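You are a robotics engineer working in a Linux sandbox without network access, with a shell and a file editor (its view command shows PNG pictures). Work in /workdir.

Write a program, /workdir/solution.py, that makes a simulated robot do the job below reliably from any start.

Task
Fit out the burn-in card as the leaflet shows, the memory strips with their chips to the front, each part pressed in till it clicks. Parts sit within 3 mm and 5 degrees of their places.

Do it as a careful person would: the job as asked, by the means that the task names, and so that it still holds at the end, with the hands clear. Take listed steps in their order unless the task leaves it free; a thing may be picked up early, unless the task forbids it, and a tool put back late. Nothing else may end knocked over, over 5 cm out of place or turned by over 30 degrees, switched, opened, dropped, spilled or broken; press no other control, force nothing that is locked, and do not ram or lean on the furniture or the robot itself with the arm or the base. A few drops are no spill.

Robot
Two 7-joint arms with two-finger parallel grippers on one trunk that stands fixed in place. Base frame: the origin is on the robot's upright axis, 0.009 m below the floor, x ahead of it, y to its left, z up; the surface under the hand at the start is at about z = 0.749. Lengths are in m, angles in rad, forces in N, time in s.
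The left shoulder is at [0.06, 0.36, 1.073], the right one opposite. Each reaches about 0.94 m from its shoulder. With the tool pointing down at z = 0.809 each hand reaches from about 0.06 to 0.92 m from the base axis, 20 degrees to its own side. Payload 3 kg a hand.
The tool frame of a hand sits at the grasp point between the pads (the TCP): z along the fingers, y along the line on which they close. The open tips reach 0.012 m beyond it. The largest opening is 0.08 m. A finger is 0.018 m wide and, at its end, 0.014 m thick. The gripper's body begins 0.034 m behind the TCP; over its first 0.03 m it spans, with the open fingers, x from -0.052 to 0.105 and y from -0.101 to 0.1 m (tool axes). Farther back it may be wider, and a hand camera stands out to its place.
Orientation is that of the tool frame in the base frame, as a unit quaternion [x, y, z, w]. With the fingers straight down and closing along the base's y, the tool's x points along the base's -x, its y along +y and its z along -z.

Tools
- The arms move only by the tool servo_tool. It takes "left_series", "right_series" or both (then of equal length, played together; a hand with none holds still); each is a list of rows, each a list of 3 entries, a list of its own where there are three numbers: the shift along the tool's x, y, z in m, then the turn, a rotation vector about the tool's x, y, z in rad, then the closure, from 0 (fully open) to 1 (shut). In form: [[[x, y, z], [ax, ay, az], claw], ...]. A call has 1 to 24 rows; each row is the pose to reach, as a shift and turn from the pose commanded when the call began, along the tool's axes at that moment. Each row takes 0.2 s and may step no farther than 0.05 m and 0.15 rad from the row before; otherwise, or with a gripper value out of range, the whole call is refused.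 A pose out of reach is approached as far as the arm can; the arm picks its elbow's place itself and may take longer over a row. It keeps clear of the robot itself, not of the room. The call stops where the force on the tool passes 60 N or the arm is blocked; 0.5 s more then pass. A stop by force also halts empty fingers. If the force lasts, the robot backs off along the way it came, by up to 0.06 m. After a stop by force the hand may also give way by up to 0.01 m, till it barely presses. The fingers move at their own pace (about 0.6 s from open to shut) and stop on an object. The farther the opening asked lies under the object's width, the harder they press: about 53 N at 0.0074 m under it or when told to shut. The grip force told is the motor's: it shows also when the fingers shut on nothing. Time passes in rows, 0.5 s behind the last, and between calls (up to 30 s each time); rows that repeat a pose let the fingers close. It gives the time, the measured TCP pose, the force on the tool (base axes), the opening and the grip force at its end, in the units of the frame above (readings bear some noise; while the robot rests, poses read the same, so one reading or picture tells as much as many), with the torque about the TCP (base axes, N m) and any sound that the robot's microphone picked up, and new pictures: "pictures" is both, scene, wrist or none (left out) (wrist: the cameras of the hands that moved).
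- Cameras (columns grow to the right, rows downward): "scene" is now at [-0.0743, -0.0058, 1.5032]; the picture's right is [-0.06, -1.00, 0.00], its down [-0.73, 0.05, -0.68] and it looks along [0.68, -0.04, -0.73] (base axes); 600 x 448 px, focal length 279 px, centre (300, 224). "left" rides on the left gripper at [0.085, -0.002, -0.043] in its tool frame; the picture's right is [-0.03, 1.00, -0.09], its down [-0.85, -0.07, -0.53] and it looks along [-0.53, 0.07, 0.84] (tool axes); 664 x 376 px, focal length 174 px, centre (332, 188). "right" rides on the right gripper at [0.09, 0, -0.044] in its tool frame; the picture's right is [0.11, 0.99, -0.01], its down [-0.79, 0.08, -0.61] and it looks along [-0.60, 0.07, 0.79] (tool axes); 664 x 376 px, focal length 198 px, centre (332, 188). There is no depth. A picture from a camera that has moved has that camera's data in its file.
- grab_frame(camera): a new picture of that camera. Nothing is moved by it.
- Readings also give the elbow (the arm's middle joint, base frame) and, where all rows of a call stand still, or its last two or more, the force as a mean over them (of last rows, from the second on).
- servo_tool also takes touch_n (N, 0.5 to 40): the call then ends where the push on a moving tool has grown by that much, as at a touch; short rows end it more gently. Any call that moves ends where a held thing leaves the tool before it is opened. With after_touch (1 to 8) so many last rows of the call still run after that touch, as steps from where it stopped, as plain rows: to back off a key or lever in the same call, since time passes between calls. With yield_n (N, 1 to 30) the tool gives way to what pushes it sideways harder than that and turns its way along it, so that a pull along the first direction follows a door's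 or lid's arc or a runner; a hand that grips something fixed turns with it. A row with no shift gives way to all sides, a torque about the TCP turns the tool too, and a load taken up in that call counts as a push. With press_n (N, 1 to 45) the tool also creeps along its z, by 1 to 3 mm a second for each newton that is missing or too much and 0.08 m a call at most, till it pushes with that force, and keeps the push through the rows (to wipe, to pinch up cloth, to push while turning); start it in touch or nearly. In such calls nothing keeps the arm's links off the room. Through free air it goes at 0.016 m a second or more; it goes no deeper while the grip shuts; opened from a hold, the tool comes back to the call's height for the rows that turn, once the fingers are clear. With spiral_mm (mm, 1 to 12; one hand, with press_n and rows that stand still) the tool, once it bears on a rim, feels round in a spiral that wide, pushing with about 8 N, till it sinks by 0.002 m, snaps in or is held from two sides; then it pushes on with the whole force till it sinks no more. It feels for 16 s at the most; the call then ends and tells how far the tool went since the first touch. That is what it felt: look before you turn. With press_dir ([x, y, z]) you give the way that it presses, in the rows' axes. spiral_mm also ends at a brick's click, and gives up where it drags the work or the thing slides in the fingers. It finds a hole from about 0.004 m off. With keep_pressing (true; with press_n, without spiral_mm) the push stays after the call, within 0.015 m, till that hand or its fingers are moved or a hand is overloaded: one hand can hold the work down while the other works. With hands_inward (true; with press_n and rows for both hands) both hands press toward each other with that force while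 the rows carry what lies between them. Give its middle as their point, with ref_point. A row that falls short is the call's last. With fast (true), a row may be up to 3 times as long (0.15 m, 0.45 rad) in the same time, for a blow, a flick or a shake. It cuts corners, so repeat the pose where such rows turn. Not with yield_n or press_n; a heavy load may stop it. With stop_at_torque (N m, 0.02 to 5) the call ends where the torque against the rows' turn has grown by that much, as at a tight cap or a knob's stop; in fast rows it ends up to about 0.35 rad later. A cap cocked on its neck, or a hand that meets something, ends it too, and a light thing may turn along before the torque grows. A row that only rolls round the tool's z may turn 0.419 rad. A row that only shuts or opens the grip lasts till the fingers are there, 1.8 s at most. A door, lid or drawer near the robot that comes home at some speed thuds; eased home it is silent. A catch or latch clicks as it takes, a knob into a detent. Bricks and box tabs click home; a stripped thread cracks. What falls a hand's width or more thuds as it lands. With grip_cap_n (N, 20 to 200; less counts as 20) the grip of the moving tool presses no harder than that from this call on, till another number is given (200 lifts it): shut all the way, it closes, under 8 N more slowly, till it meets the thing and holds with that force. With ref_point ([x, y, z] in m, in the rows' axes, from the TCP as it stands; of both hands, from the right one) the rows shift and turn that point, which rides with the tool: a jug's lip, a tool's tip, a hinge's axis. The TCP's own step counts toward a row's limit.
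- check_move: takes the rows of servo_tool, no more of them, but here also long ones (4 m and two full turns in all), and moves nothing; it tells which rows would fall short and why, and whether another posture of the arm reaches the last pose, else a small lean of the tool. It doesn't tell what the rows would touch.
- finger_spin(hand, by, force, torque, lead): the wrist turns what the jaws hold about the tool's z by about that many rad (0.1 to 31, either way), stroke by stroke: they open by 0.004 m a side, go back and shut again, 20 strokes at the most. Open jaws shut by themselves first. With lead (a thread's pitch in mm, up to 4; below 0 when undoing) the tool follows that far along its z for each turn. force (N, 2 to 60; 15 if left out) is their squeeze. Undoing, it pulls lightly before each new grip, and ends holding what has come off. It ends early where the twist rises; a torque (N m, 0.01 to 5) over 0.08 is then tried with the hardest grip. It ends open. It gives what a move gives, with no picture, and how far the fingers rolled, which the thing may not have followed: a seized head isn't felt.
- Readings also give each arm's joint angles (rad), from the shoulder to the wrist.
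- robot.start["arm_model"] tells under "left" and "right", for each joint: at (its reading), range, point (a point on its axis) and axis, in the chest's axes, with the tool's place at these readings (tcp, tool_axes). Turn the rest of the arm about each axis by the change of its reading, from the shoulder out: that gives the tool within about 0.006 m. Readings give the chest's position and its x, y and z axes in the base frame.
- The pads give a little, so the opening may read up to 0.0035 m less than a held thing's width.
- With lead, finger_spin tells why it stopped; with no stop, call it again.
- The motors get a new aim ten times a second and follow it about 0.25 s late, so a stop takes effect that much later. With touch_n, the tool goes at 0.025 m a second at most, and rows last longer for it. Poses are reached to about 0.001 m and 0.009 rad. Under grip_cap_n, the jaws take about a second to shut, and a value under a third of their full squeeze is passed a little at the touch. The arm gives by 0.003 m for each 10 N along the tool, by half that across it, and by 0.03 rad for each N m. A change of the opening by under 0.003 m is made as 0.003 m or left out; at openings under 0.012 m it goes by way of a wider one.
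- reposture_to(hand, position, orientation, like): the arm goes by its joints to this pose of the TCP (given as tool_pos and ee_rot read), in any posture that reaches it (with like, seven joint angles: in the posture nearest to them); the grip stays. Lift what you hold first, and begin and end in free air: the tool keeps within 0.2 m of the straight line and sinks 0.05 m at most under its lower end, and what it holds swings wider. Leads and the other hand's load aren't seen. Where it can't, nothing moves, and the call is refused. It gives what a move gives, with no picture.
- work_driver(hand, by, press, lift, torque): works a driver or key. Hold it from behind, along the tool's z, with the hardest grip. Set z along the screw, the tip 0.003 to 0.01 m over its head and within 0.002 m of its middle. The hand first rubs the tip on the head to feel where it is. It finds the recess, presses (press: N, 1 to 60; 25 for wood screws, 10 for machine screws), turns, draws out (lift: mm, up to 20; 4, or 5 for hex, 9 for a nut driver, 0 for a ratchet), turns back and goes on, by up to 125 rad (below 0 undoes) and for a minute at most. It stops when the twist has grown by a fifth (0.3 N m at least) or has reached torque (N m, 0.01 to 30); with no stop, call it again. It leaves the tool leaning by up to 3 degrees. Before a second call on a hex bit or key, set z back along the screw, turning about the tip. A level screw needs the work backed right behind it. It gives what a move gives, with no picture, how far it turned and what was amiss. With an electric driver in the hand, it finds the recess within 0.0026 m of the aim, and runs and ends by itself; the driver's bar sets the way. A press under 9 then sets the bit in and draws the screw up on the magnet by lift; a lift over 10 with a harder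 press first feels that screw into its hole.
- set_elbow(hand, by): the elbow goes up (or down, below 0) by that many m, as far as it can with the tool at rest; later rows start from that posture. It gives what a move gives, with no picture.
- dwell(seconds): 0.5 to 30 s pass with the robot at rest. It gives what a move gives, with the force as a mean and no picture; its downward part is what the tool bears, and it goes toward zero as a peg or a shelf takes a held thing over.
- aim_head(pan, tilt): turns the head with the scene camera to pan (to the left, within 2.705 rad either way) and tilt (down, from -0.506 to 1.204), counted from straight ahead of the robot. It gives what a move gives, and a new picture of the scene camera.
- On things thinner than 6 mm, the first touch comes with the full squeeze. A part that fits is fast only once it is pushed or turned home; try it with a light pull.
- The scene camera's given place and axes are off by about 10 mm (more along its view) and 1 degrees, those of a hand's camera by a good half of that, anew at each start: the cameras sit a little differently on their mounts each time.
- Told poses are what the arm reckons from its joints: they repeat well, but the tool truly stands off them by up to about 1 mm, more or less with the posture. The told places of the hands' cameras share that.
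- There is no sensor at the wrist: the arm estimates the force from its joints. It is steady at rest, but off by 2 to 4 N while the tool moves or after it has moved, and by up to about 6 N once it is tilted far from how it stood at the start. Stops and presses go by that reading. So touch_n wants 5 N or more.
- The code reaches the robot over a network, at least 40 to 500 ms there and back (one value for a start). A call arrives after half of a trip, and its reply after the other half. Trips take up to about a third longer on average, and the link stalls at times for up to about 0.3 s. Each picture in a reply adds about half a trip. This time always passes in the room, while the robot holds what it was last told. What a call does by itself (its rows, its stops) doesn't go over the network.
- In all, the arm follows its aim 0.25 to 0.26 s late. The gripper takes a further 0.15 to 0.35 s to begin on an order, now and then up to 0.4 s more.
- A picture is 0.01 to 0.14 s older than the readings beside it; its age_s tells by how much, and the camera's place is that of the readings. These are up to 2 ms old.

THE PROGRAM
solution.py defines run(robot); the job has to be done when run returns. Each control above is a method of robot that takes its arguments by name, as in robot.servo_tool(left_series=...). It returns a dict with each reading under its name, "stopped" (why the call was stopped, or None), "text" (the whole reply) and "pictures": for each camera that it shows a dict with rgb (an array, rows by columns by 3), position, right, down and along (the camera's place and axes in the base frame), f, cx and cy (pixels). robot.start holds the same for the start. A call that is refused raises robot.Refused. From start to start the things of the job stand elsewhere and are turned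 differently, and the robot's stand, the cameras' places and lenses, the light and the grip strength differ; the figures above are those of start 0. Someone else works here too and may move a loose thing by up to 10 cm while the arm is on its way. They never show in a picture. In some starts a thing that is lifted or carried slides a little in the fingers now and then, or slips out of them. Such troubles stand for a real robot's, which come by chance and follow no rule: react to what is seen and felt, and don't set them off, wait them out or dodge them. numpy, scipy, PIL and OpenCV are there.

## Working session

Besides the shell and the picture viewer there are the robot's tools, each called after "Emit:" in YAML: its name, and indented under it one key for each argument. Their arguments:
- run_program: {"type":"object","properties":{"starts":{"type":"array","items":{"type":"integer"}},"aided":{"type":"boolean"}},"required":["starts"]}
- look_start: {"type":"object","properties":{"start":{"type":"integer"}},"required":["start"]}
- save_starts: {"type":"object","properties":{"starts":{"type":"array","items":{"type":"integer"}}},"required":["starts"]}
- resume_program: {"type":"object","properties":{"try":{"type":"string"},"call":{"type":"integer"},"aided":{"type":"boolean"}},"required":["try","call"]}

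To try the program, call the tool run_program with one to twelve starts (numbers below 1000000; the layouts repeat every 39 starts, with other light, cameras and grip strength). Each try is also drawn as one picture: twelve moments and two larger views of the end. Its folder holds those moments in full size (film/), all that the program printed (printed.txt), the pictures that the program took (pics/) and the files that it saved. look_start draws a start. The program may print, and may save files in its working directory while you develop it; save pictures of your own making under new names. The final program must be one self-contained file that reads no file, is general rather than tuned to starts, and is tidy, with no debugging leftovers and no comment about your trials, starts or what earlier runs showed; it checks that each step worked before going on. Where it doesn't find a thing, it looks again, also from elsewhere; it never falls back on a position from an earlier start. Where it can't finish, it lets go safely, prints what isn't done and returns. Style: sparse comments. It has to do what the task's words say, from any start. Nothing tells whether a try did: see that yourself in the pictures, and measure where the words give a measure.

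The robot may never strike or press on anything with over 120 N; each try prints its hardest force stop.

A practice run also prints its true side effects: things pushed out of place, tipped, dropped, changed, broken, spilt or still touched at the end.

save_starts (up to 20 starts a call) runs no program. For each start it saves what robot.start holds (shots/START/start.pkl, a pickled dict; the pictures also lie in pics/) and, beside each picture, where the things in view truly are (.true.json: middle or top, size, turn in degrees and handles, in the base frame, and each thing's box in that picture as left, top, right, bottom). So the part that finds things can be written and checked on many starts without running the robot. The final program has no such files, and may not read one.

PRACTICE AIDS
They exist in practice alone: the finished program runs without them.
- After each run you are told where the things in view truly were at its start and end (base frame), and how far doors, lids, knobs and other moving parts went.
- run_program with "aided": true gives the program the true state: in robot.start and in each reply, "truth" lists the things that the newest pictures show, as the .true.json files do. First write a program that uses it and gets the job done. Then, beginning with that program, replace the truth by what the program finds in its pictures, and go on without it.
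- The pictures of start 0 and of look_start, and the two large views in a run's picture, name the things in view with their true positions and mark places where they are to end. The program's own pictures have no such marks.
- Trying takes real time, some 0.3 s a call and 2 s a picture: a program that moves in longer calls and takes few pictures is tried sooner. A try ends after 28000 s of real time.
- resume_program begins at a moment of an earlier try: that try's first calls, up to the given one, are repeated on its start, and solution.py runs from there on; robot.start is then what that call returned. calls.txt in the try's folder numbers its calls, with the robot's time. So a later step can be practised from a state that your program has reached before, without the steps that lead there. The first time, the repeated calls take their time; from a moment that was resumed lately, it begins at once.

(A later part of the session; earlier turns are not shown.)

```bash
cd /workdir && head -c 29000 src/60_job.py
```

```text
# ---------------------------------------------------------------- the job

Way = namedtuple('Way', 'cost arm part grip width rough')


class Job:
    def __init__(self, robot):
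        self.robot, self.reply, self.clicked = robot, robot.start, False
        self.bench, self.random = Bench(), np.random.default_rng(0)
        self.arms = [Arm(self, 'right', -1), Arm(self, 'left', 1)]
        self.overview, self.survey_shots, self.failed, self.presses = [], [], [], 0
        self.kind = self.mouth = self.leads = self.rest_force = self.trouble = None

    def note(self, reply):
        self.reply = reply
        self.clicked |= 'snap' in str(reply.get('heard'))
        if reply.get('heard'): log('  heard', reply.get('heard'))  #D
        for arm in self.arms:
            if arm.load and arm.is_empty:
                arm.load = None
                if not (arm.other.load or self.clicked):
                    self.expect_at(arm.pose @ inv(arm.grip))
                    log('  lost at', arm.pose[:3, 3].round())  #D
                    arm.aim = arm.pose
                    arm.other.aim = arm.other.pose
                    raise Trouble('it slipped out of the fingers')
        return reply

    def expect_at(self, T):
        if self.leads:
            self.leads.setdefault(self.kind, []).insert(0, (*T[:2, 3], 5 + self.bench.exact.depth(T[:3, 3] * [1, 1, 0])))

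    @property
    def shape(self):
        return self.bench.shape(self.kind)

    @property
    def seats(self):
        return self.bench.seats(self.kind, self.mouth)

    @property
    def station(self):
        """The spot on the mat in front of the card over which the hands meet."""
        return apply(self.bench.card, np.array([0, -185, -BOARD * self.bench.scale]))

    def nearest_arm(self, place):
        return min(self.arms, key=lambda arm: norm(place - arm.shoulder))

    # ------------------------------------------------------------ looking

    def look_down(self):
        """Takes pictures from above everything and finds the card roughly."""
        for reach in (0, 70, -70):
            self.overview = []
            for arm in self.arms:
                for y in (400, 60):
                    arm.travel(frame([550 - y / 6 + reach, y * arm.side, 1070], tool(180, 8)))
                    self.overview += arm.shoot_pair(60)
            level = frame([650, 0, self.bench.card[2, 3]])
            card, _, likeness = max((spot_card(shot, level, 330) for shot in self.overview[2::4]), key=lambda found: found[2])
            log('card like', round(likeness, 2))  #D
            if likeness > .3:
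                return card
        raise Trouble("the card isn't in sight")

    def set_up(self):
        """Finds the card and calibrates both hand cameras on it."""
        bench = self.bench
        bench.card, bench.scale, bench.cloud = self.look_down(), .97, np.zeros((0, 3))
        bench.see(self.overview)
        for arm in self.arms:
            middle, shots = heading(bench.card[:3, 3] - arm.shoulder) + 180 - 45 * arm.side, []
            for twist, tilt, distance in CALIBRATION_VIEWS:
                poses = np.array([viewpoint(bench.card[:3, 3], middle - arm.side * twist, tilt + lean, distance + more)
                                  for more in (0, 40) for lean in (0, -10, 10, -20, -30)])
                free = bench.wide.depth(apply(poses, np.vstack(hand_points(80)))).max(1) < -10
                if any(map(arm.visit, poses[free & (arm.strain(poses) < .95)])):
                    shots.append(arm.shoot())
            first = arm is self.arms[0]
            card, scale, share = calibrate(shots, bench.card, bench.scale, 4 if first else .1)
            log('cal', arm.name, len(shots), card[:3, 3], round(scale, 4), round(share, 2), arm.camera.error)  #D
            if share < .4:
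                raise Trouble("the card's sockets can't be made out")
            if first:
                bench.card, bench.table = card, card[2, 3] - BOARD * scale
            bench.scale = scale
            front = apply(card, np.array([(x, y, -BOARD) for x in range(-200, 201, 20) for y in range(-220, -99, 20)]))
            arm.camera.mat = np.median(np.vstack([sample(shot.rgb, shot.project(front)[None])[0, shot.sees(front)]
                                                  for shot in shots]), 0)
            arm.offset, arm.aim = arm.offset + (bench.card - card)[:3, 3], shifted(arm.aim, (bench.card - card)[:3, 3])

    def track_card(self, shots):
        """Updates the card's pose; tells whether it was found near where it was."""
        bench = self.bench
        shape = Shape(bench.card_solids(), spacing=2.5)
        start = frame([*bench.card[:2, 3], bench.table + BOARD * bench.scale], bench.card[:3, :3])
        fits = [fit_edges(shots, shape, start, FLAT, reaches=(8, 6, 4, 3, 2, 2, 1.5, 1.2)[skip:]) for skip in (0, 2, 4)]
        card, share = max(fits, key=lambda fit: fit[1])
        log('  track', difference(card, bench.card)[[0, 1, 2, 5]], np.round([s for _, s in fits], 2))  #D
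        keep('track', shots, bench.card, card, list(bench.fitted))  #D
        if share > .35:
            bench.card = card
        return share > .35

    def find_card_again(self):
        bench = self.bench
        bench.card = self.look_down()
        bench.chart()
        if not self.track_card(self.nearest_arm(bench.card[:3, 3]).look(bench.card[:3, 3], 220, 3)):
            raise Trouble("the card's sockets can't be made out")
        bench.chart()

    def survey(self):
        """Maps the bench around the card."""
        bench, shots = self.bench, []
        for spot in SURVEY + self.random.uniform(-40, 40, SURVEY.shape) if self.survey_shots else SURVEY[2:-1]:
            place = apply(bench.card, np.r_[spot, -BOARD])
            shots += self.arms[int(spot[0] < 0)].look(place, 235, 1)
        for shot in self.overview:
            shot.correct(shot.camera.error)
        bench.cloud = np.zeros((0, 3))
        bench.see(self.overview)
        bench.cloud = bench.cloud[bench.cloud[:, 2] > bench.table + 60]
        self.survey_shots, self.leads = shots, {}
        for place in self.likely_places('holder')[:2]:
            holder, share = locate_holder(self.shots_of(place), bench.shape('holder'), place, bench.table)
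            log('holder', holder[:3, 3], round(share, 2), len(shots))  #D
            if share > .33:
                bench.holder = holder
                break
        bench.see(shots)
        keep('survey', shots, bench.cloud, bench.card, bench.holder, list(bench.fitted))  #D

    def likely_places(self, kind):
        bench = self.bench
        known = placed(bench.card_solids(), bench.card)
        places = likely_places(self.survey_shots[::2], kind, apply(bench.card, np.array([50, 0, -BOARD])), 500, known)
        return [place for place in places[:20] if bench.near.depth(place) < 55 and self.shots_of(place)]

    def shots_of(self, place):
        pairs = [pair for pair in zip(self.survey_shots[::2], self.survey_shots[1::2])
                 if pair[0].sees(place[None])[0] and self.bench.in_sight(place, pair[0].eye[None])[0]]
        return sum(sorted(pairs, key=lambda pair: norm(pair[0].eye - place))[:3], ())

    def sightings(self):
        """Looks closely at likely places; yields each place with the poses of the parts found there."""
        bench, kind = self.bench, self.kind
        if kind not in self.leads:
            places = self.likely_places(kind)[:5]
            if kind != 'strip':
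                fits = [locate(self.shots_of(place), self.shape, place, bench.table, bench.known()) for place in places]
                log('leads', [(T[:2, 3].round().tolist(), round(float(share), 2)) for T, share in fits])  #D
                places = [np.r_[T[:2, 3], bench.table + 5] for T, share in sorted(fits, key=lambda fit: -fit[1]) if share > .3]
            self.leads[kind] = [tuple(place) for place in places]
        for lead in self.leads[kind][:3]:
            place = np.array(lead)
            shots = self.nearest_arm(place).look(place + (20 if kind == 'strip' else 5) * Z, 150, 3)
            if len(shots) < 4:
                continue
            bench.see(shots)
            poses = self.upright_strips(shots, place) if kind == 'strip' else []
            keep('look', shots, kind, place, bench.table, bench.known())  #D
            if not poses:
                T, share = locate(shots, self.shape, place, bench.table, bench.known())
                log('  locate', T[:3, 3], round(share, 2), off(self, T))  #D
                poses = [T] if share > .53 and not self.is_fitted(T) else []
            if poses:
                yield lead, poses

    def upright_strips(self, shots, place):
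        strips = [T for T in standing_strips(shots, place, self.bench.table, self.bench.scale) if not self.is_fitted(T)]
        if not strips:
            return []
        middle, across = np.mean(strips, 0)[:3, 3], .75 * strips[0][:3, 1]
        arm = self.nearest_arm(middle)
        shots = [arm.shoot() for _ in arm.views(middle, 150, (Z + across, Z - across))] + shots[2::2]
        keep('strips', shots, strips)  #D
        fits = refine_strips(shots, self.shape, strips)
        for (T, share), S in zip(fits, strips): log('  strip', difference(inv(S) @ T, np.eye(4)).round(1), round(share, 2), off(self, T))  #D
        return [T for T, share in fits if share > .3]

    def is_fitted(self, T):
        return any(norm((self.bench.card @ seat - T)[:3, 3]) < 8 for _, seat in self.bench.fitted)

    # ------------------------------------------------------------ planning

    def pose_costs(self, poses, gap):
        """For each arm, the costs of bringing its hand to the poses."""
        strains = {arm: np.maximum(arm.strain(poses), arm.strain(shifted(poses, 50 * Z))) for arm in self.arms}
        costs = np.full(len(poses), np.inf)
        k = np.flatnonzero((np.minimum(*strains.values()) < 1) & (poses[:, 2, 2] < -.55))
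        costs[k] = self.bench.crowding(poses[k], gap)
        return {arm: np.where(strain < 1, costs + 2 * strain ** 2, np.inf) for arm, strain in strains.items()}

    def seat_costs(self, grips, width):
        """For each arm, the costs of pressing the part in with the grips, either way round."""
        costs = [self.pose_costs(seat @ grips, width + SLACK) for seat in self.seats]
        return {arm: np.array([cost[arm] for cost in costs]) for arm in self.arms}

    def weigh_seating(self):
        """Works out for each arm what each grip would cost at the socket, and the grips to take a part over with."""
        self.seating, self.takers = [], {arm: [] for arm in self.arms}
        for width, grips, weak, awkward in grips_of(self.kind, self.bench.scale):
            k = np.flatnonzero(awkward < 5.5)
            self.seating.append({arm: np.full(len(grips), np.inf) for arm in self.arms})
            for arm, costs in self.seat_costs(grips[k], width).items():
                self.seating[-1][arm][k] = costs = costs.min(0) + awkward[k] + weak[k]
                self.takers[arm] += [(costs[i], width, grips[k[i]]) for i in np.argsort(costs)[:250] if costs[i] < 8]
        for takers in self.takers.values():
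            takers.sort(key=lambda taker: taker[0])

    def pick_costs(self, poses, width):
        """For each arm, the costs of gripping in the poses; one like an earlier attempt costs more."""
        extra = 6 * (1 + poses[:, 2, 2])
        for failed in self.failed:
            likeness = abs(poses[:, :3, 1] @ failed[:3, 1]) * (poses[:, :3, 2] @ failed[:3, 2])
            extra = extra + 3 * likeness ** 8 * np.exp(-norm((poses - failed)[:, :3, 3], axis=1) / 15)
        return [(arm, costs + extra) for arm, costs in self.pose_costs(shifted(poses, .8 * Z), width + SLACK).items()]

    def ways_to_pick(self, T):
        """The ways to pick up the part at T, with the cost of what has to follow."""
        ways = []
        for (width, grips, weak, _), seating in zip(grips_of(self.kind, self.bench.scale), self.seating):
            for arm, costs in self.pick_costs(T @ grips, width):
                costs = costs + weak
                k = np.flatnonzero(costs < min(costs) + 6)
                onward = np.minimum(seating[arm][k], DETOUR)
                if len(k) and min(costs[k] + onward) > min(costs) + HANDOVER:
                    onward = np.minimum(onward, best_takers(grips[k], width, self.takers[arm.other], .8)[0] + HANDOVER)
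                ways += [Way(cost, arm, T, grip, width, False) for cost, grip in zip(costs[k] + onward, grips[k])]
        if all(way.cost > DETOUR + 2 for way in ways):
            for width, poses in rough_grips(self.shape, T):
                for arm, costs in self.pick_costs(poses, width):
                    costs = costs + DETOUR + width / 12 + norm(apply(poses, 7 * Z[None])[:, 0] - T[:3, 3], axis=1) / 6
                    ways += [Way(cost, arm, T, grip, width, True) for cost, grip in zip(costs, inv(T) @ poses)]
        return [way for way in ways if way.cost < 30]

    def taker_for(self, giver, like=None):
        """The width and the grip with which the other hand can best take the part over."""
        takers = [taker for taker in self.takers[giver.other] if like is None or np.trace(taker[2][:3, :3].T @ like[:3, :3]) > 2.85]
        costs, choices = best_takers(giver.grip[None], giver.gap + 1, takers)
        if costs[0] == np.inf:
            raise Trouble("it can't be fitted as it is held")
        log('  taker', round(costs[0], 1), 'w', round(takers[choices[0]][1]), takers[choices[0]][2][:3, 3], takers[choices[0]][2][:3, 2])  #D
        return takers[choices[0]][1:]

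    def meeting(self, giver, grip):
        """A low, free pose of the part for handing it over, and the grip turned the way that suits the taker."""
        bench, taker = self.bench, giver.other
        a, b = giver.grip[:3, 2], grip[:3, 2]
        up, across = -unit(a + b), unit(b - a) * giver.side
        leans = np.array(list(itertools.product((-15, 0, 15), (-30, -15, 0, 15), (-30, 0, 30))))
        turns = turn(leans) @ np.array([np.cross(across, up), across, up])
        for height in (55, 70, 90, 125):
            shifts = np.array(list(itertools.product((-35, 0, 25), range(-120, 121, 60), [height])))
            poses = frame(self.station + shifts[:, None], turns).reshape(-1, 4, 4)
            extra = np.add.outer(norm(shifts[:, :2], axis=1) / 400, norm(leans, axis=1) / 100).ravel()
            options = []
            for turned in grip @ BOTH_WAYS:
                strain = np.maximum(giver.strain(poses @ giver.grip), taker.strain(poses @ turned))
                if best_takers(giver.grip[None], giver.gap + 1, [(0, 20, turned @ frame(-3 * Z))])[0][0] < np.inf or np.allclose(turned, grip):
                    options += [(strain[k] + extra[k], poses[k], turned) for k in np.flatnonzero(strain < .9)]
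            refusals = 0
            for _, T, turned in sorted(options, key=lambda option: option[0])[:150]:
                stops = np.array([T @ giver.grip, T @ turned, *taker.approach(T @ turned)])
                if refusals < 6 and bench.crowding(stops, 50).max() < .3:
                    if giver.reaches(stops[0]) and taker.reaches(stops[1]):
                        log('  meeting', (T[:3, 3] - self.station).round(), round(_, 2))  #D
                        return T, turned
                    refusals += 1
        raise Trouble("the hands can't meet")

    # ------------------------------------------------------------ handling

    def pick(self):
        bench, shape = self.bench, self.shape
        for lead, poses in self.sightings():
            solids, margin, ways = [apply(T, shape.corners) for T in poses], 12 if self.kind == 'strip' else 5, []
            for T, solid in zip(poses, solids):
                bench.chart(solids, margin, [other for other in solids if other is not solid])
                ways += self.ways_to_pick(T)
            ways.sort(key=lambda way: way.cost)
            bench.chart()
            for way in ways[:5] + ways[5:100:5]:
                arm, T, pose = way.arm, way.part, way.part @ way.grip
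                if arm.reaches(pose):
                    log('  pick', arm.name, round(way.cost, 1), 'rough' * way.rough, 'w', round(way.width), 'tilt', round(norm(arm.coordinates(pose)[3:6])), 'grip', way.grip[:3, 3], off(self, T))  #D
                    self.failed.append(pose)
                    self.take(way)
                    if len(poses) == 1:
                        self.leads[self.kind].remove(lead)
                    bench.cloud = bench.beside([apply(T, shape.corners)], margin)
                    bench.chart()
                    if way.rough:
                        raise Trouble('it has to be laid in the open first')
                    return arm
            log('  no way', len(ways), ways[:1] and ways[0][0])  #D
        self.leads = None
        raise Trouble("it wasn't found where a hand can take it")

    def take(self, way):
        """Checks on the way down that the part is still there, grips it and lifts it."""
        _, arm, T, grip, width, rough = way
        arm.travel(T @ grip @ frame(-45 * Z))
        shot = arm.shoot()
        seen, share = fit_edges([shot], self.shape, T, (1, 1, .3, .01, .01, 1), reaches=(3, 2, 1.5, 1.2))
        log('  confirm', difference(seen, T)[[0, 1, 2, 5]], round(share, 2))  #D
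        keep('confirm', [shot], self.kind, T)  #D
        if share < .3:
            raise Trouble('it was moved')
        T = T if self.kind == 'strip' else seen
        goal = T @ grip
        arm.set_jaws(width + SLACK)
        arm.go(goal @ frame(-45 * Z))
        grounded = self.bench.exact.depth(apply(goal, hand_points(round(width))[0])).max() > -1.6
        left = arm.feel(goal[:3, 2] * 30, 4)
        left = left + 15 if left else arm.feel(goal[:3, 2] * (15 + 3 * grounded), 1.5) - 3 * grounded
        log('  down', grounded, round(left, 1), arm.read('ft_force'))  #D
        if left > 2.5:
            arm.go(goal @ frame(-45 * Z), 8)
            raise Trouble('something is in the way of the fingers')
        if left:
            arm.go(shifted(arm.aim, (max((arm.pose - arm.aim)[2, 3], 0) + .6) * Z))
        arm.close_on(self.shape, T, width, width / 2 if rough else 4)
        arm.go(shifted(arm.aim, 22 * Z), 4)

    def inspect(self, arm):
        """Shows the part to the other hand's camera to learn how it sits in the fingers."""
        viewer, shots = arm.other, []
        holding = frame(self.station + 120 * Z, tool(-90 * arm.side, 70))
        middle = inv(arm.grip)[:3, 3] * [1, 1, 0]
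        eye = apply(holding, np.array([115, 0, 70] if self.kind == 'strip' else [78, 0, 56]))
        view = viewpoint(eye, 90 * arm.side, 60, 0)
        outside = shifted(view, [0, 120 * viewer.side, 30])
        for roll in (-30, 45, 120, 190):
            pose = holding @ frame(R=turn(Z * roll * arm.side)) @ frame(-middle)
            if shots:
                arm.play(arm.line(arm.aim, pose) + [pose])
            else:
                viewer.park()
                arm.play(arm.route(pose))
                viewer.jaws = 80
                viewer.play(viewer.route(outside) + viewer.line(outside, view) + [view])
            shots.append(viewer.shoot_other())
        viewer.go(outside)
        keep('held', shots, self.kind, inv(arm.grip))  #D
        T, share = locate_held(shots, self.shape, inv(arm.grip) @ BOTH_WAYS[:2 if self.kind == 'strip' else 1], .5)
        log('  held', arm.name, difference(T, inv(arm.grip)).round(1), round(share, 2), off(self, arm.pose @ T))  #D
        if share < .4:
            raise Trouble("it can't be made out in the fingers")
        arm.grip = inv(T)

    def hand_over(self, giver):
        """Has the other hand look at the part and take it over."""
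        taker, shots = giver.other, []
        T, grip = self.meeting(giver, self.taker_for(giver)[1])
        giver.travel(T @ giver.grip)
        taker.jaws = 50
        for pose in taker.approach(T @ grip):
            taker.go(pose) if shots else taker.travel(pose, True)
            shots.append(taker.shoot_other())
        keep('offer', shots, self.kind, inv(giver.grip))  #D
        T, share = locate_held(shots, self.shape, [inv(giver.grip)], .01)
        log('  offer', giver.name, difference(T, inv(giver.grip)).round(1), round(share, 2), off(self, giver.pose @ T))  #D
        if share < .4:
            raise Trouble("it can't be made out in the fingers")
        giver.grip, T = inv(T), giver.pose @ T
        width, grip = self.taker_for(giver, grip)
        taker.jaws = width + SLACK
        taker.go(T @ grip @ frame(-35 * Z))
        taker.go(T @ grip @ frame(-18 * Z), 9)
        if taker.feel(taker.aim[:3, 2] * 18, 3) > 1.5:
            taker.go(T @ grip @ frame(-45 * Z), 8)
            raise Trouble('the hands are in the way of each other')
        taker.close_on(self.shape, T, width)
        giver.let_go()
        return taker

    def put_down(self, arm):
        """Lays the part on a free spot that both hands reach."""
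        bench, shape = self.bench, arm.load
        spots = self.station + list(itertools.product(range(-80, 21, 20), range(-160, 161, 20), [0]))
        room = cv2.distanceTransform((bench.near.heights < bench.table).astype(np.uint8), cv2.DIST_L2, 3) * AREA[2]
        spot = spots[np.argmax(np.minimum(room[bench.near.cells(spots)], 85) - norm(spots - self.station, axis=1) / 10)]
        turns = np.array([tool(azimuth, tilt) for azimuth in range(0, 360, 30) for tilt in range(-30, 51, 2)])
        parts = frame(spot, turns @ arm.grip[:3, :3].T)
        parts = shifted(parts, np.outer(bench.table - apply(parts, shape.corners)[..., 2].min(1), Z))
        poses = parts @ arm.grip
        tips = apply(poses, hand_points(round(arm.gap))[0])[..., 2].min(1)
        costs = self.pose_costs(shifted(poses, np.outer(np.maximum(bench.table - tips, 0), Z)), arm.gap + SLACK)[arm]
        costs += [norm(difference(levelled(shape, T), T)) / 3 for T in parts]
        arm.travel(shifted(poses[costs.argmin()], 25 * Z))
        arm.feel(-30 * Z, 1.5)
        arm.let_go()
        self.expect_at(frame(spot))

    def insert(self, arm, way):
        """Feels the part into its socket; tells whether it went in."""
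        bench, plunge = self.bench, PLUNGE[self.kind] * self.bench.scale
        shots = []
        for height in (50, 12):
            goal = shifted(self.seats[way] @ arm.grip, (plunge + height) * Z)
            arm.go(goal, 12) if shots else arm.travel(goal)
            shots.append(arm.shoot())
            if not self.track_card(shots):
                self.find_card_again()
                return False
        home = self.seats[way] @ arm.grip
        keep('own', shots[-1:], self.kind, arm.pose, arm.grip, arm.gap)  #D
        self.clicked, self.rest_force = False, arm.read('ft_force')
        for offset in ((0, 0), (0, 1.2), (0, -1.2), (1.2, 0), (-1.2, 0)):
            arm.go(shifted(home, bench.card[:3, :3] @ [*offset, plunge + 3]), 4)
            arm.feel(-(plunge + 3) * Z, 1)
            log('  touch', offset, difference(arm.pose, home).round(1), arm.read('ft_force') - self.rest_force, off(self, arm.pose @ inv(arm.grip)))  #D
            if self.clicked or (arm.pose - home)[2, 3] < plunge - 1.3:
                return True
            arm.go(shifted(arm.aim, 3 * Z))
        arm.go(shifted(arm.aim, 20 * Z), 5)
        return False

    def press(self, arm, floor):
        """Pushes straight down, harder step by step till it clicks, and eases off again."""
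        for force in (12, 20, 28, 36, 43, 48, 50):
            if self.clicked or arm.pose[2, 3] < floor:
                break
            missing = force * Z - (arm.read('ft_force') - self.rest_force)
            outward = unit((arm.aim[:3, 3] - arm.shoulder) * [1, 1, 0])
            goal = shifted(arm.aim, -missing * [.12, .12, .5] - .1 * missing[2] * outward)
            stopped = arm.play(arm.line(arm.aim, goal, 1.5) + [goal] * 2)
            log('   push', (arm.pose - arm.aim)[:3, 3].round(1), (arm.read('ft_force') - self.rest_force).round(), round(arm.pose[2, 3] - floor - 2.5, 1))  #D
            if stopped:
                break
        arm.play(arm.line(arm.aim, frame(arm.pose[:3, 3], arm.aim[:3, :3]), 4))

    def press_with_fingertips(self, arm):
        poses = self.seats[0] @ frame((self.shape.corners[:, 2].max() + 12) * Z, np.array([tool(90), tool(-90)]))
        home = poses[arm.strain(poses).argmin()]
        arm.travel(shifted(home, 25 * Z))
        arm.set_jaws(0, grip_cap_n=20)
        self.rest_force = arm.read('ft_force')
        arm.feel(-26 * Z, 1.5)
        log('  fingertips', (arm.pose - home)[2, 3])  #D
        if (arm.pose - home)[2, 3] < PLUNGE[self.kind]:
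            self.press(arm, home[2, 3] - 2.5)
        arm.go(shifted(home, 25 * Z), 8)

    def seat(self, arm):
        """Brings the held part into its socket, by way of the other hand if need be, and presses it home."""
        for _ in range(6):
            _, awkward = hold_costs([arm.grip], np.array(BODY[self.kind]) * self.bench.scale / 2)
            costs = self.seat_costs(shifted(arm.grip, .7 * Z)[None], arm.gap + 1)[arm][:, 0] + awkward
            log('  seat cost', costs)  #D
            way = next((way for way in np.argsort(costs) if costs[way] < 10 and arm.reaches(self.seats[way] @ arm.grip)), None)
            if way is None:
                arm = self.hand_over(arm)
                continue
            if self.insert(arm, way):
                self.press(arm, (self.seats[way] @ arm.grip)[2, 3] - 2.5)
                self.presses += 1
                log('  pressed', self.clicked, difference(arm.pose, self.seats[way] @ arm.grip).round(1))  #D
                if self.clicked or self.presses > 1 or arm.feel(25 * Z, 2):
                    arm.let_go()
                    return arm
            self.inspect(arm)
        raise Trouble("it doesn't go into its socket")

    def fit(self):
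        """One go at fetching a part and fitting it."""
        bench, self.clicked = self.bench, False
        if self.leads is None:
            self.survey()
        self.weigh_seating()
        arm = self.seat(self.pick())
        keep('seated', [arm.shoot()], self.kind, self.seats[0])  #D
        if not self.clicked:
            self.press_with_fingertips(arm)
        if not self.clicked:
            self.leads[self.kind].insert(0, (*self.seats[0][:2, 3], bench.card[2, 3]))
            raise Trouble("it doesn't click in")
        bench.fitted.append((self.kind, inv(bench.card) @ self.seats[0]))
        bench.chart()
        self.failed, self.presses = [], 0
        log('  fitted', off(self, self.seats[0]))  #D

    def free_hands(self):
        for arm in self.arms:
            if arm.load and arm.is_empty:
                arm.load = self.leads = None
        for arm in self.arms:
            if arm.load and arm.other.load:
                arm.let_go()
            elif arm.load:
                self.put_down(arm)

    def stand_clear(self):
        for arm in self.arms:
            arm.park()

    def persist(self, step, attempts):
        for _ in range(attempts):
            log(self.kind, self.mouth, 't', self.reply['time_s'])  #D
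            try:
                self.free_hands()
                step()
                return True
            except (Trouble, self.robot.Refused) as trouble:
                log('TROUBLE', trouble)  #D
                self.trouble = trouble
        return False


CALIBRATION_VIEWS = [(-130, 25, 195), (-130, -15, 215), (-45, -25, 215), (-45, 5, 330), (-45, 20, 150),
                     (40, -22, 215), (40, 22, 150), (130, 35, 300), (130, 35, 160), (130, 5, 195)]
SURVEY = np.array([(230, -320), (40, -320), (60, -190), (240, -190), (420, -160), (400, 110), (230, -30), (230, 130),
                   (60, 130), (-110, 130), (-290, 90), (-280, -110), (-110, -190), (-170, -320)])
HANDOVER, DETOUR = 3, 10
ATTEMPTS = 10
ATTEMPTS = 4  #D


def run(robot):
    job = Job(robot)
    sockets = [(kind, mouth) for kind, mouths in STEPS for mouth in mouths]
    if job.persist(job.set_up, 3):
        for job.kind, job.mouth in sockets:
            if job.kind in SKIP: continue  #D
            if not job.persist(job.fit, ATTEMPTS):
                job.failed, job.presses = [], 0; continue  #D
                break
    left = [kind for kind, _ in sockets[len(job.bench.fitted):]]
    left = []  #D
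    if left:
        print(f'Stopped, since {job.trouble}. Not fitted: {", ".join(left)}.')
    job.persist(job.stand_clear, 3)
```

```bash
cd /workdir && cat src/30_camera.py src/35_card.py src/38_room.py
```

```text
# ---------------------------------------------------------------- pictures

class Camera:
    """What is learnt about a camera: the error of its told pose, its colour balance and the mat's look."""

    def __init__(self):
        self.error = np.zeros(6)
        self.gain = np.ones(3, np.float32)
        self.mat = np.array(COLOURS['mat'])


class Shot:
    def __init__(self, picture, camera, base):
        self.rgb, self.f, self.camera = picture['rgb'], picture['f'], camera
        self.open = np.ones(self.rgb.shape[:2], np.uint8)
        self.centre = np.array([picture['cx'], picture['cy']]) - .5
        axes = np.array([picture['right'], picture['down'], picture['along']]).T
        self.told = base @ frame(np.array(picture['position']) * 1000, turn(turn_of(axes)))
        self.correct(camera.error)

    def correct(self, error):
        self.pose = self.told @ frame(error[:3], turn(error[3:]))
        self.eye = self.pose[:3, 3]
        lens = np.array([[self.f, 0, self.centre[0]], [0, self.f, self.centre[1]], [0, 0, 1]])
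        self.matrix = lens @ inv(self.pose)[:3]

    def project(self, points):
        q = points @ self.matrix[:, :3].T + self.matrix[:, 3]
        return q[..., :2] / np.maximum(q[..., 2:], 1)

    def sees(self, points):
        ahead = (points - self.eye) @ self.pose[:3, 2] > 20
        return ahead & (sample(self.open, self.project(points)[None], cv2.INTER_NEAREST)[0] > 0)

    def paint(self, image, points, value):
        if ((points - self.eye) @ self.pose[:3, 2]).max() > 20:
            outline = cv2.convexHull(np.clip(self.project(points) * 16, -3e5, 3e5).astype(np.int32))
            cv2.fillConvexPoly(image, outline, value, shift=4)

    def flatten(self, image, T, cell, half):
        """The image as it would lie on T's xy plane, half cells to each side of its origin."""
        H = self.matrix @ T @ np.array([[cell, 0, -cell * half[0]], [0, cell, -cell * half[1]], [0, 0, 0], [0, 0, 1]])
        size = 2 * int(half[0]) + 1, 2 * int(half[1]) + 1
        flat = cv2.warpPerspective(image, H, size, flags=cv2.INTER_LINEAR | cv2.WARP_INVERSE_MAP)
        flat[np.add.outer(np.arange(size[1]) * H[2, 1], np.arange(size[0]) * H[2, 0]) + H[2, 2] < 20] = 0
        return flat

    def cover(self, solids):
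        """Takes the solids out of the open part of the view."""
        mask = np.ones_like(self.open)
        for points in solids:
            self.paint(mask, points, 0)
        self.open &= cv2.erode(mask, np.ones((5, 5), np.uint8), borderValue=0)

    @cached_property
    def bare(self):
        """1 where the bare mat shows."""
        r, g, b = cv2.split(np.log((cv2.blur(self.rgb, (3, 3)) + 5.) / (self.camera.mat + 5)))
        mask = (abs(r - g) < .07) & (abs(g - b) < .05) & (g > -.5) & (g < .25)
        return cv2.morphologyEx(mask * self.open, cv2.MORPH_OPEN, None)

    @lru_cache(40)
    def smooth(self):
        return cv2.GaussianBlur(np.sqrt(self.rgb * self.camera.gain + 8) * 16, (0, 0), .6)


def sample(image, uv, how=cv2.INTER_LINEAR):
    return cv2.remap(image, np.asarray(uv, np.float32), None, how)


def match_edges(shot, shape, T, reach):
    """Edge samples of the shape with the nearest image edge to each, and how many were looked for."""
    k = shape.visible_edges(apply(inv(T), shot.eye))
    if len(k):
        k = k[shot.sees(apply(T, shape.edge[k]))]
    if not len(k):
        return np.zeros((0, 3)), np.zeros((0, 2)), np.zeros((0, 2)), 0
    uv = shot.project(apply(T, shape.edge[k]))
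    along = unit(shot.project(apply(T, shape.edge[k] + shape.along[k] * .1)) - uv)
    across = along[:, ::-1] * [1, -1]
    steps = np.arange(-reach - .5, reach + .51, .125)
    line, image = uv[:, None] + across[:, None] * steps[:, None], shot.smooth()
    profile = sum(sample(image, line + along[:, None] * side, cv2.INTER_CUBIC) for side in (-.7, 0, .7)) / 3
    hue = shape.by_hue[k]
    profile[hue] = 1.5 * (profile[hue] - profile[hue].mean(2, keepdims=True))
    slope, steps = norm(profile[:, 8:] - profile[:, :-8], axis=2), steps[5:-5]
    peaks = slope[:, 1:-1] * ((slope[:, 1:-1] >= slope[:, 2:]) & (slope[:, 1:-1] > slope[:, :-2]))
    best = (peaks * np.exp(-.5 * (steps / reach) ** 2)).argmax(1)
    found = peaks[np.arange(len(k)), best] > 6
    return shape.edge[k][found], (uv + across * steps[best, None])[found], across[found], len(k)


def misses(shots, matches, T, scale=1.):
    return np.concatenate([((shot.project(apply(T, points * scale)) - uv) * across).sum(1)
                           for shot, (points, uv, across, _) in zip(shots, matches)])


def agreement(errors, matches):
    return (abs(errors) < .6).sum() / max(sum(match[3] for match in matches), 10)


def fit_edges(shots, shape, start, spread, axes=np.eye(3), reaches=(2, 1.5, 1.2, 1.2)):
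    """Refines a pose within spread (along axes); also gives the share of the edges that agree."""
    basis, x, T = np.kron(np.eye(2), axes), np.zeros(6), start
    for reach in reaches:
        matches = [match_edges(shot, shape, T, reach) for shot in shots]
        x, _ = solve(lambda v: misses(shots, matches, nudged(start, basis @ v)), x, 0, spread, reach / 4, 2)
        T = nudged(start, basis @ x)
    return T, agreement(misses(shots, matches, T), matches)


# ---------------------------------------------------------------- finding the card

def opponent(rgb):
    r, g, b = cv2.split(np.sqrt(cv2.GaussianBlur(rgb.astype(np.float32), (0, 0), .8)))
    return cv2.merge([(r + g + b) / 3, 2 * (r - g), 2 * (g - b)])


@lru_cache
def card_drawing():
    drawing = np.full((301, 301, 3), COLOURS['mat'], np.uint8)
    for material, points in card_solids():
        outline = cv2.convexHull(((points[points[:, 2] < 10, :2] + 150) * 16).astype(np.int32))
        cv2.fillConvexPoly(drawing, outline, COLOURS[material], shift=4)
    return opponent(drawing)


def match_patch(shot, image, T, scale, middle, half, reach, cell):
    """How like the card's drawing around middle the picture gets within reach, and where."""
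    half, reach = np.array(half) // cell, reach // cell
    patch = sample(card_drawing(), np.dstack(np.meshgrid(*[np.arange(-h, h + 1) * cell for h in half])) + middle + 150)
    T = T @ frame(np.r_[middle, 7] * scale)
    flat = shot.flatten(image, T, cell * scale, half + reach)
    _, likeness, _, place = cv2.minMaxLoc(cv2.matchTemplate(flat, patch, cv2.TM_CCOEFF_NORMED))
    return likeness, apply(T, np.r_[np.subtract(place, reach), 0] * cell * scale)


def spot_card(shot, T, reach):
    """The card's apparent pose and scale within reach of T, and the likeness."""
    image = opponent(shot.rgb)
    stages = [(range(-180, 180, 6), (.88, .97, 1.06), reach)] if reach > 50 else []
    for yaws, scales, reach in stages + [((-4, -2, 0, 2, 4), np.arange(.8, 1.16, .03), 45)]:
        tries = [(T @ frame(R=turn(Z * yaw)), scale) for yaw, scale in itertools.product(yaws, scales)]
        likeness, place, T, scale = max((match_patch(shot, image, *each, (0, 0), (108, 90), reach, 3) + each
                                         for each in tries), key=lambda found: found[0])
        T = frame([*place[:2], T[2, 3]], T[:3, :3])
    return T, scale, likeness


def match_sockets(shot, T):
    """Points of the card and where the picture shows them, in the form of match_edges."""
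    T, scale, _ = spot_card(shot, T, 45)
    image, middles = opponent(shot.rgb), [(-76, -52), (-26, -52), (24, -52), (77, -50), (83, 8), (83, 58)]
    places = [match_patch(shot, image, T, scale, middle, (20, 22), 11, 1)[1] for middle in middles]
    points = np.c_[middles, np.full(6, 7)]
    return np.repeat(points, 2, 0), np.repeat(shot.project(np.array(places)), 2, 0), np.tile(np.eye(2), (6, 1)), 12


def calibrate(shots, T, scale, scale_spread):
    """Finds a camera's error and colour balance with the card's pose and scale; also gives the share of agreeing edges."""
    def residuals(x):
        for k, shot in enumerate(shots):
            shot.correct(x[7:13] + np.r_[x[13 + 3 * k:16 + 3 * k], 0, 0, 0])
        return misses(shots, matches, nudged(T, x), x[6] / 100)

    def card_at(x):
        return nudged(T, x) @ np.diag([x[6] / 100] * 3 + [1])

    card, camera = Shape(card_solids(), spacing=2), shots[0].camera
    x = prior = np.r_[np.zeros(6), scale * 100, np.zeros(6 + 3 * len(shots))]
    spread = [30, 30, 30, .001, .001, 10, scale_spread, 10, 10, 10, 1, 1, 1] + [.1] * 3 * len(shots)
    matches = [match_sockets(shot, T) for shot in shots]
    for soft in (20, 4, 2, 1):
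        x, _ = solve(residuals, x, prior, spread, soft)
    residuals(x)
    rims = apply(card_at(x), np.array([(u, v, 7.3) for u in (-84, -76, -68, -34, -26, -18) for v in (-63, -41)]))
    white = np.median(np.vstack([sample(shot.rgb, shot.project(rims)[None])[0] for shot in shots]), 0)
    camera.gain = (200 / np.maximum(white, 40)).astype(np.float32)
    for reach in (3, 2, 1.5, 1.2, 1.2):
        residuals(x)
        matches = [match_edges(shot, card, card_at(x), reach) for shot in shots]
        x, _ = solve(residuals, x, prior, spread, reach / 4)
    camera.error = x[7:13]
    return nudged(T, x), x[6] / 100, agreement(residuals(x), matches)


# ---------------------------------------------------------------- what is in the way

def stereo(a, b):
    """Points seen in two shots, the second from a little to the right of the first."""
    right = unit(b.eye - a.eye)
    down = unit(np.cross(a.pose[:3, 2], right))
    height, width = a.open.shape
    lens = np.array([[a.f, 0, width / 2 + 80], [0, a.f, height / 2], [0, 0, 1]])
    rays = np.array([right, down, np.cross(right, down)]).T @ inv(lens)
    images, masks, slopes = [], [], []
    for shot in (a, b):
        image = np.dstack([cv2.GaussianBlur(np.sqrt(shot.rgb * 255.).astype(np.uint8), (0, 0), .6), shot.open])
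        image = cv2.warpPerspective(image, shot.matrix[:, :3] @ rays, (width + 80, height),
                                    flags=cv2.INTER_CUBIC | cv2.WARP_INVERSE_MAP, borderMode=cv2.BORDER_REPLICATE)
        images.append(image[..., :3].copy())
        masks.append(image[..., 3].copy())
        slopes.append(cv2.Sobel(images[-1], cv2.CV_32F, 1, 0))
    matcher = cv2.StereoSGBM_create(0, 80, 5, 600, 4800, 1, 31, 10, 40, 2, cv2.STEREO_SGBM_MODE_HH)
    shift = matcher.compute(*images) / 16
    v, u = np.indices(shift.shape)
    partner = np.dstack([u - shift, v])
    p, q = slopes[0], sample(slopes[1], partner)
    pq, pp, qq = (cv2.blur(product.sum(2), (5, 5)) for product in (p * q, p * p, q * q))
    good = (shift > a.f / 10) & (masks[0] * sample(masks[1], partner) > 0) & (pq > .6 * np.sqrt((pp + 150) * (qq + 150)))
    return a.eye + np.dstack([u, v, good])[good] @ rays.T * a.f * norm(b.eye - a.eye) / shift[good, None]


def carve(points, shots):
    """Drops the points through which a shot sees the mat."""
    for shot in shots:
        u, v = np.clip(shot.project(points) + .5, 0, np.subtract(shot.bare.shape[::-1], 1)).astype(int).T
        points = points[shot.bare[v, u] == 0]
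    return points


def without_strays(points, table):
    """Drops small clusters that hang in the air."""
    cells = ((points - points.min(0)) / 8).astype(int)
    filled = np.zeros(cells.max(0) + 1, bool)
    filled[tuple(cells.T)] = True
    clusters = ndimage.label(filled, np.ones((3, 3, 3)))[0][tuple(cells.T)]
    return points[np.bincount(clusters, np.where(points[:, 2] < table + 30, 200, 1))[clusters] >= 200]


class Relief:
    """A height map."""

    def __init__(self, low, high, cell, heights=-1e3):
        self.low, self.high, self.cell = np.array(low), np.array(high), cell
        self.heights = np.full(((self.high - self.low) / cell).astype(int), heights, np.float32)

    def cells(self, points):
        return tuple(np.clip(((points[..., k] - self.low[k]) / self.cell + .5).astype(int), 0, size - 1)
                     for k, size in enumerate(self.heights.shape))

    def add_points(self, points):
        np.maximum.at(self.heights, self.cells(points), points[:, 2].astype(np.float32))
        return self

    def add_solids(self, solids):
        for points in solids:
            window = tuple(slice(k.min(), k.max() + 1) for k in self.cells(points))
            planes = ConvexHull(points).equations
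            side = (np.dstack(np.mgrid[window]) * self.cell + self.low) @ planes[:, :2].T + planes[:, 3] - .3
            up = planes[:, 2] > .01
            top = (-side[..., up] / planes[up, 2]).min(2)
            top[(side + top[..., None] * planes[:, 2]).max(2) > .01] = -1e3
            self.heights[window] = np.maximum(self.heights[window], top)
        return self

    def grown(self, margin):
        disc = cv2.getStructuringElement(cv2.MORPH_ELLIPSE, (2 * round(margin / self.cell) + 1,) * 2)
        return Relief(self.low, self.high, self.cell, cv2.dilate(self.heights, disc) + margin)

    def depth(self, points):
        return self.heights[self.cells(points)] - points[..., 2]
```

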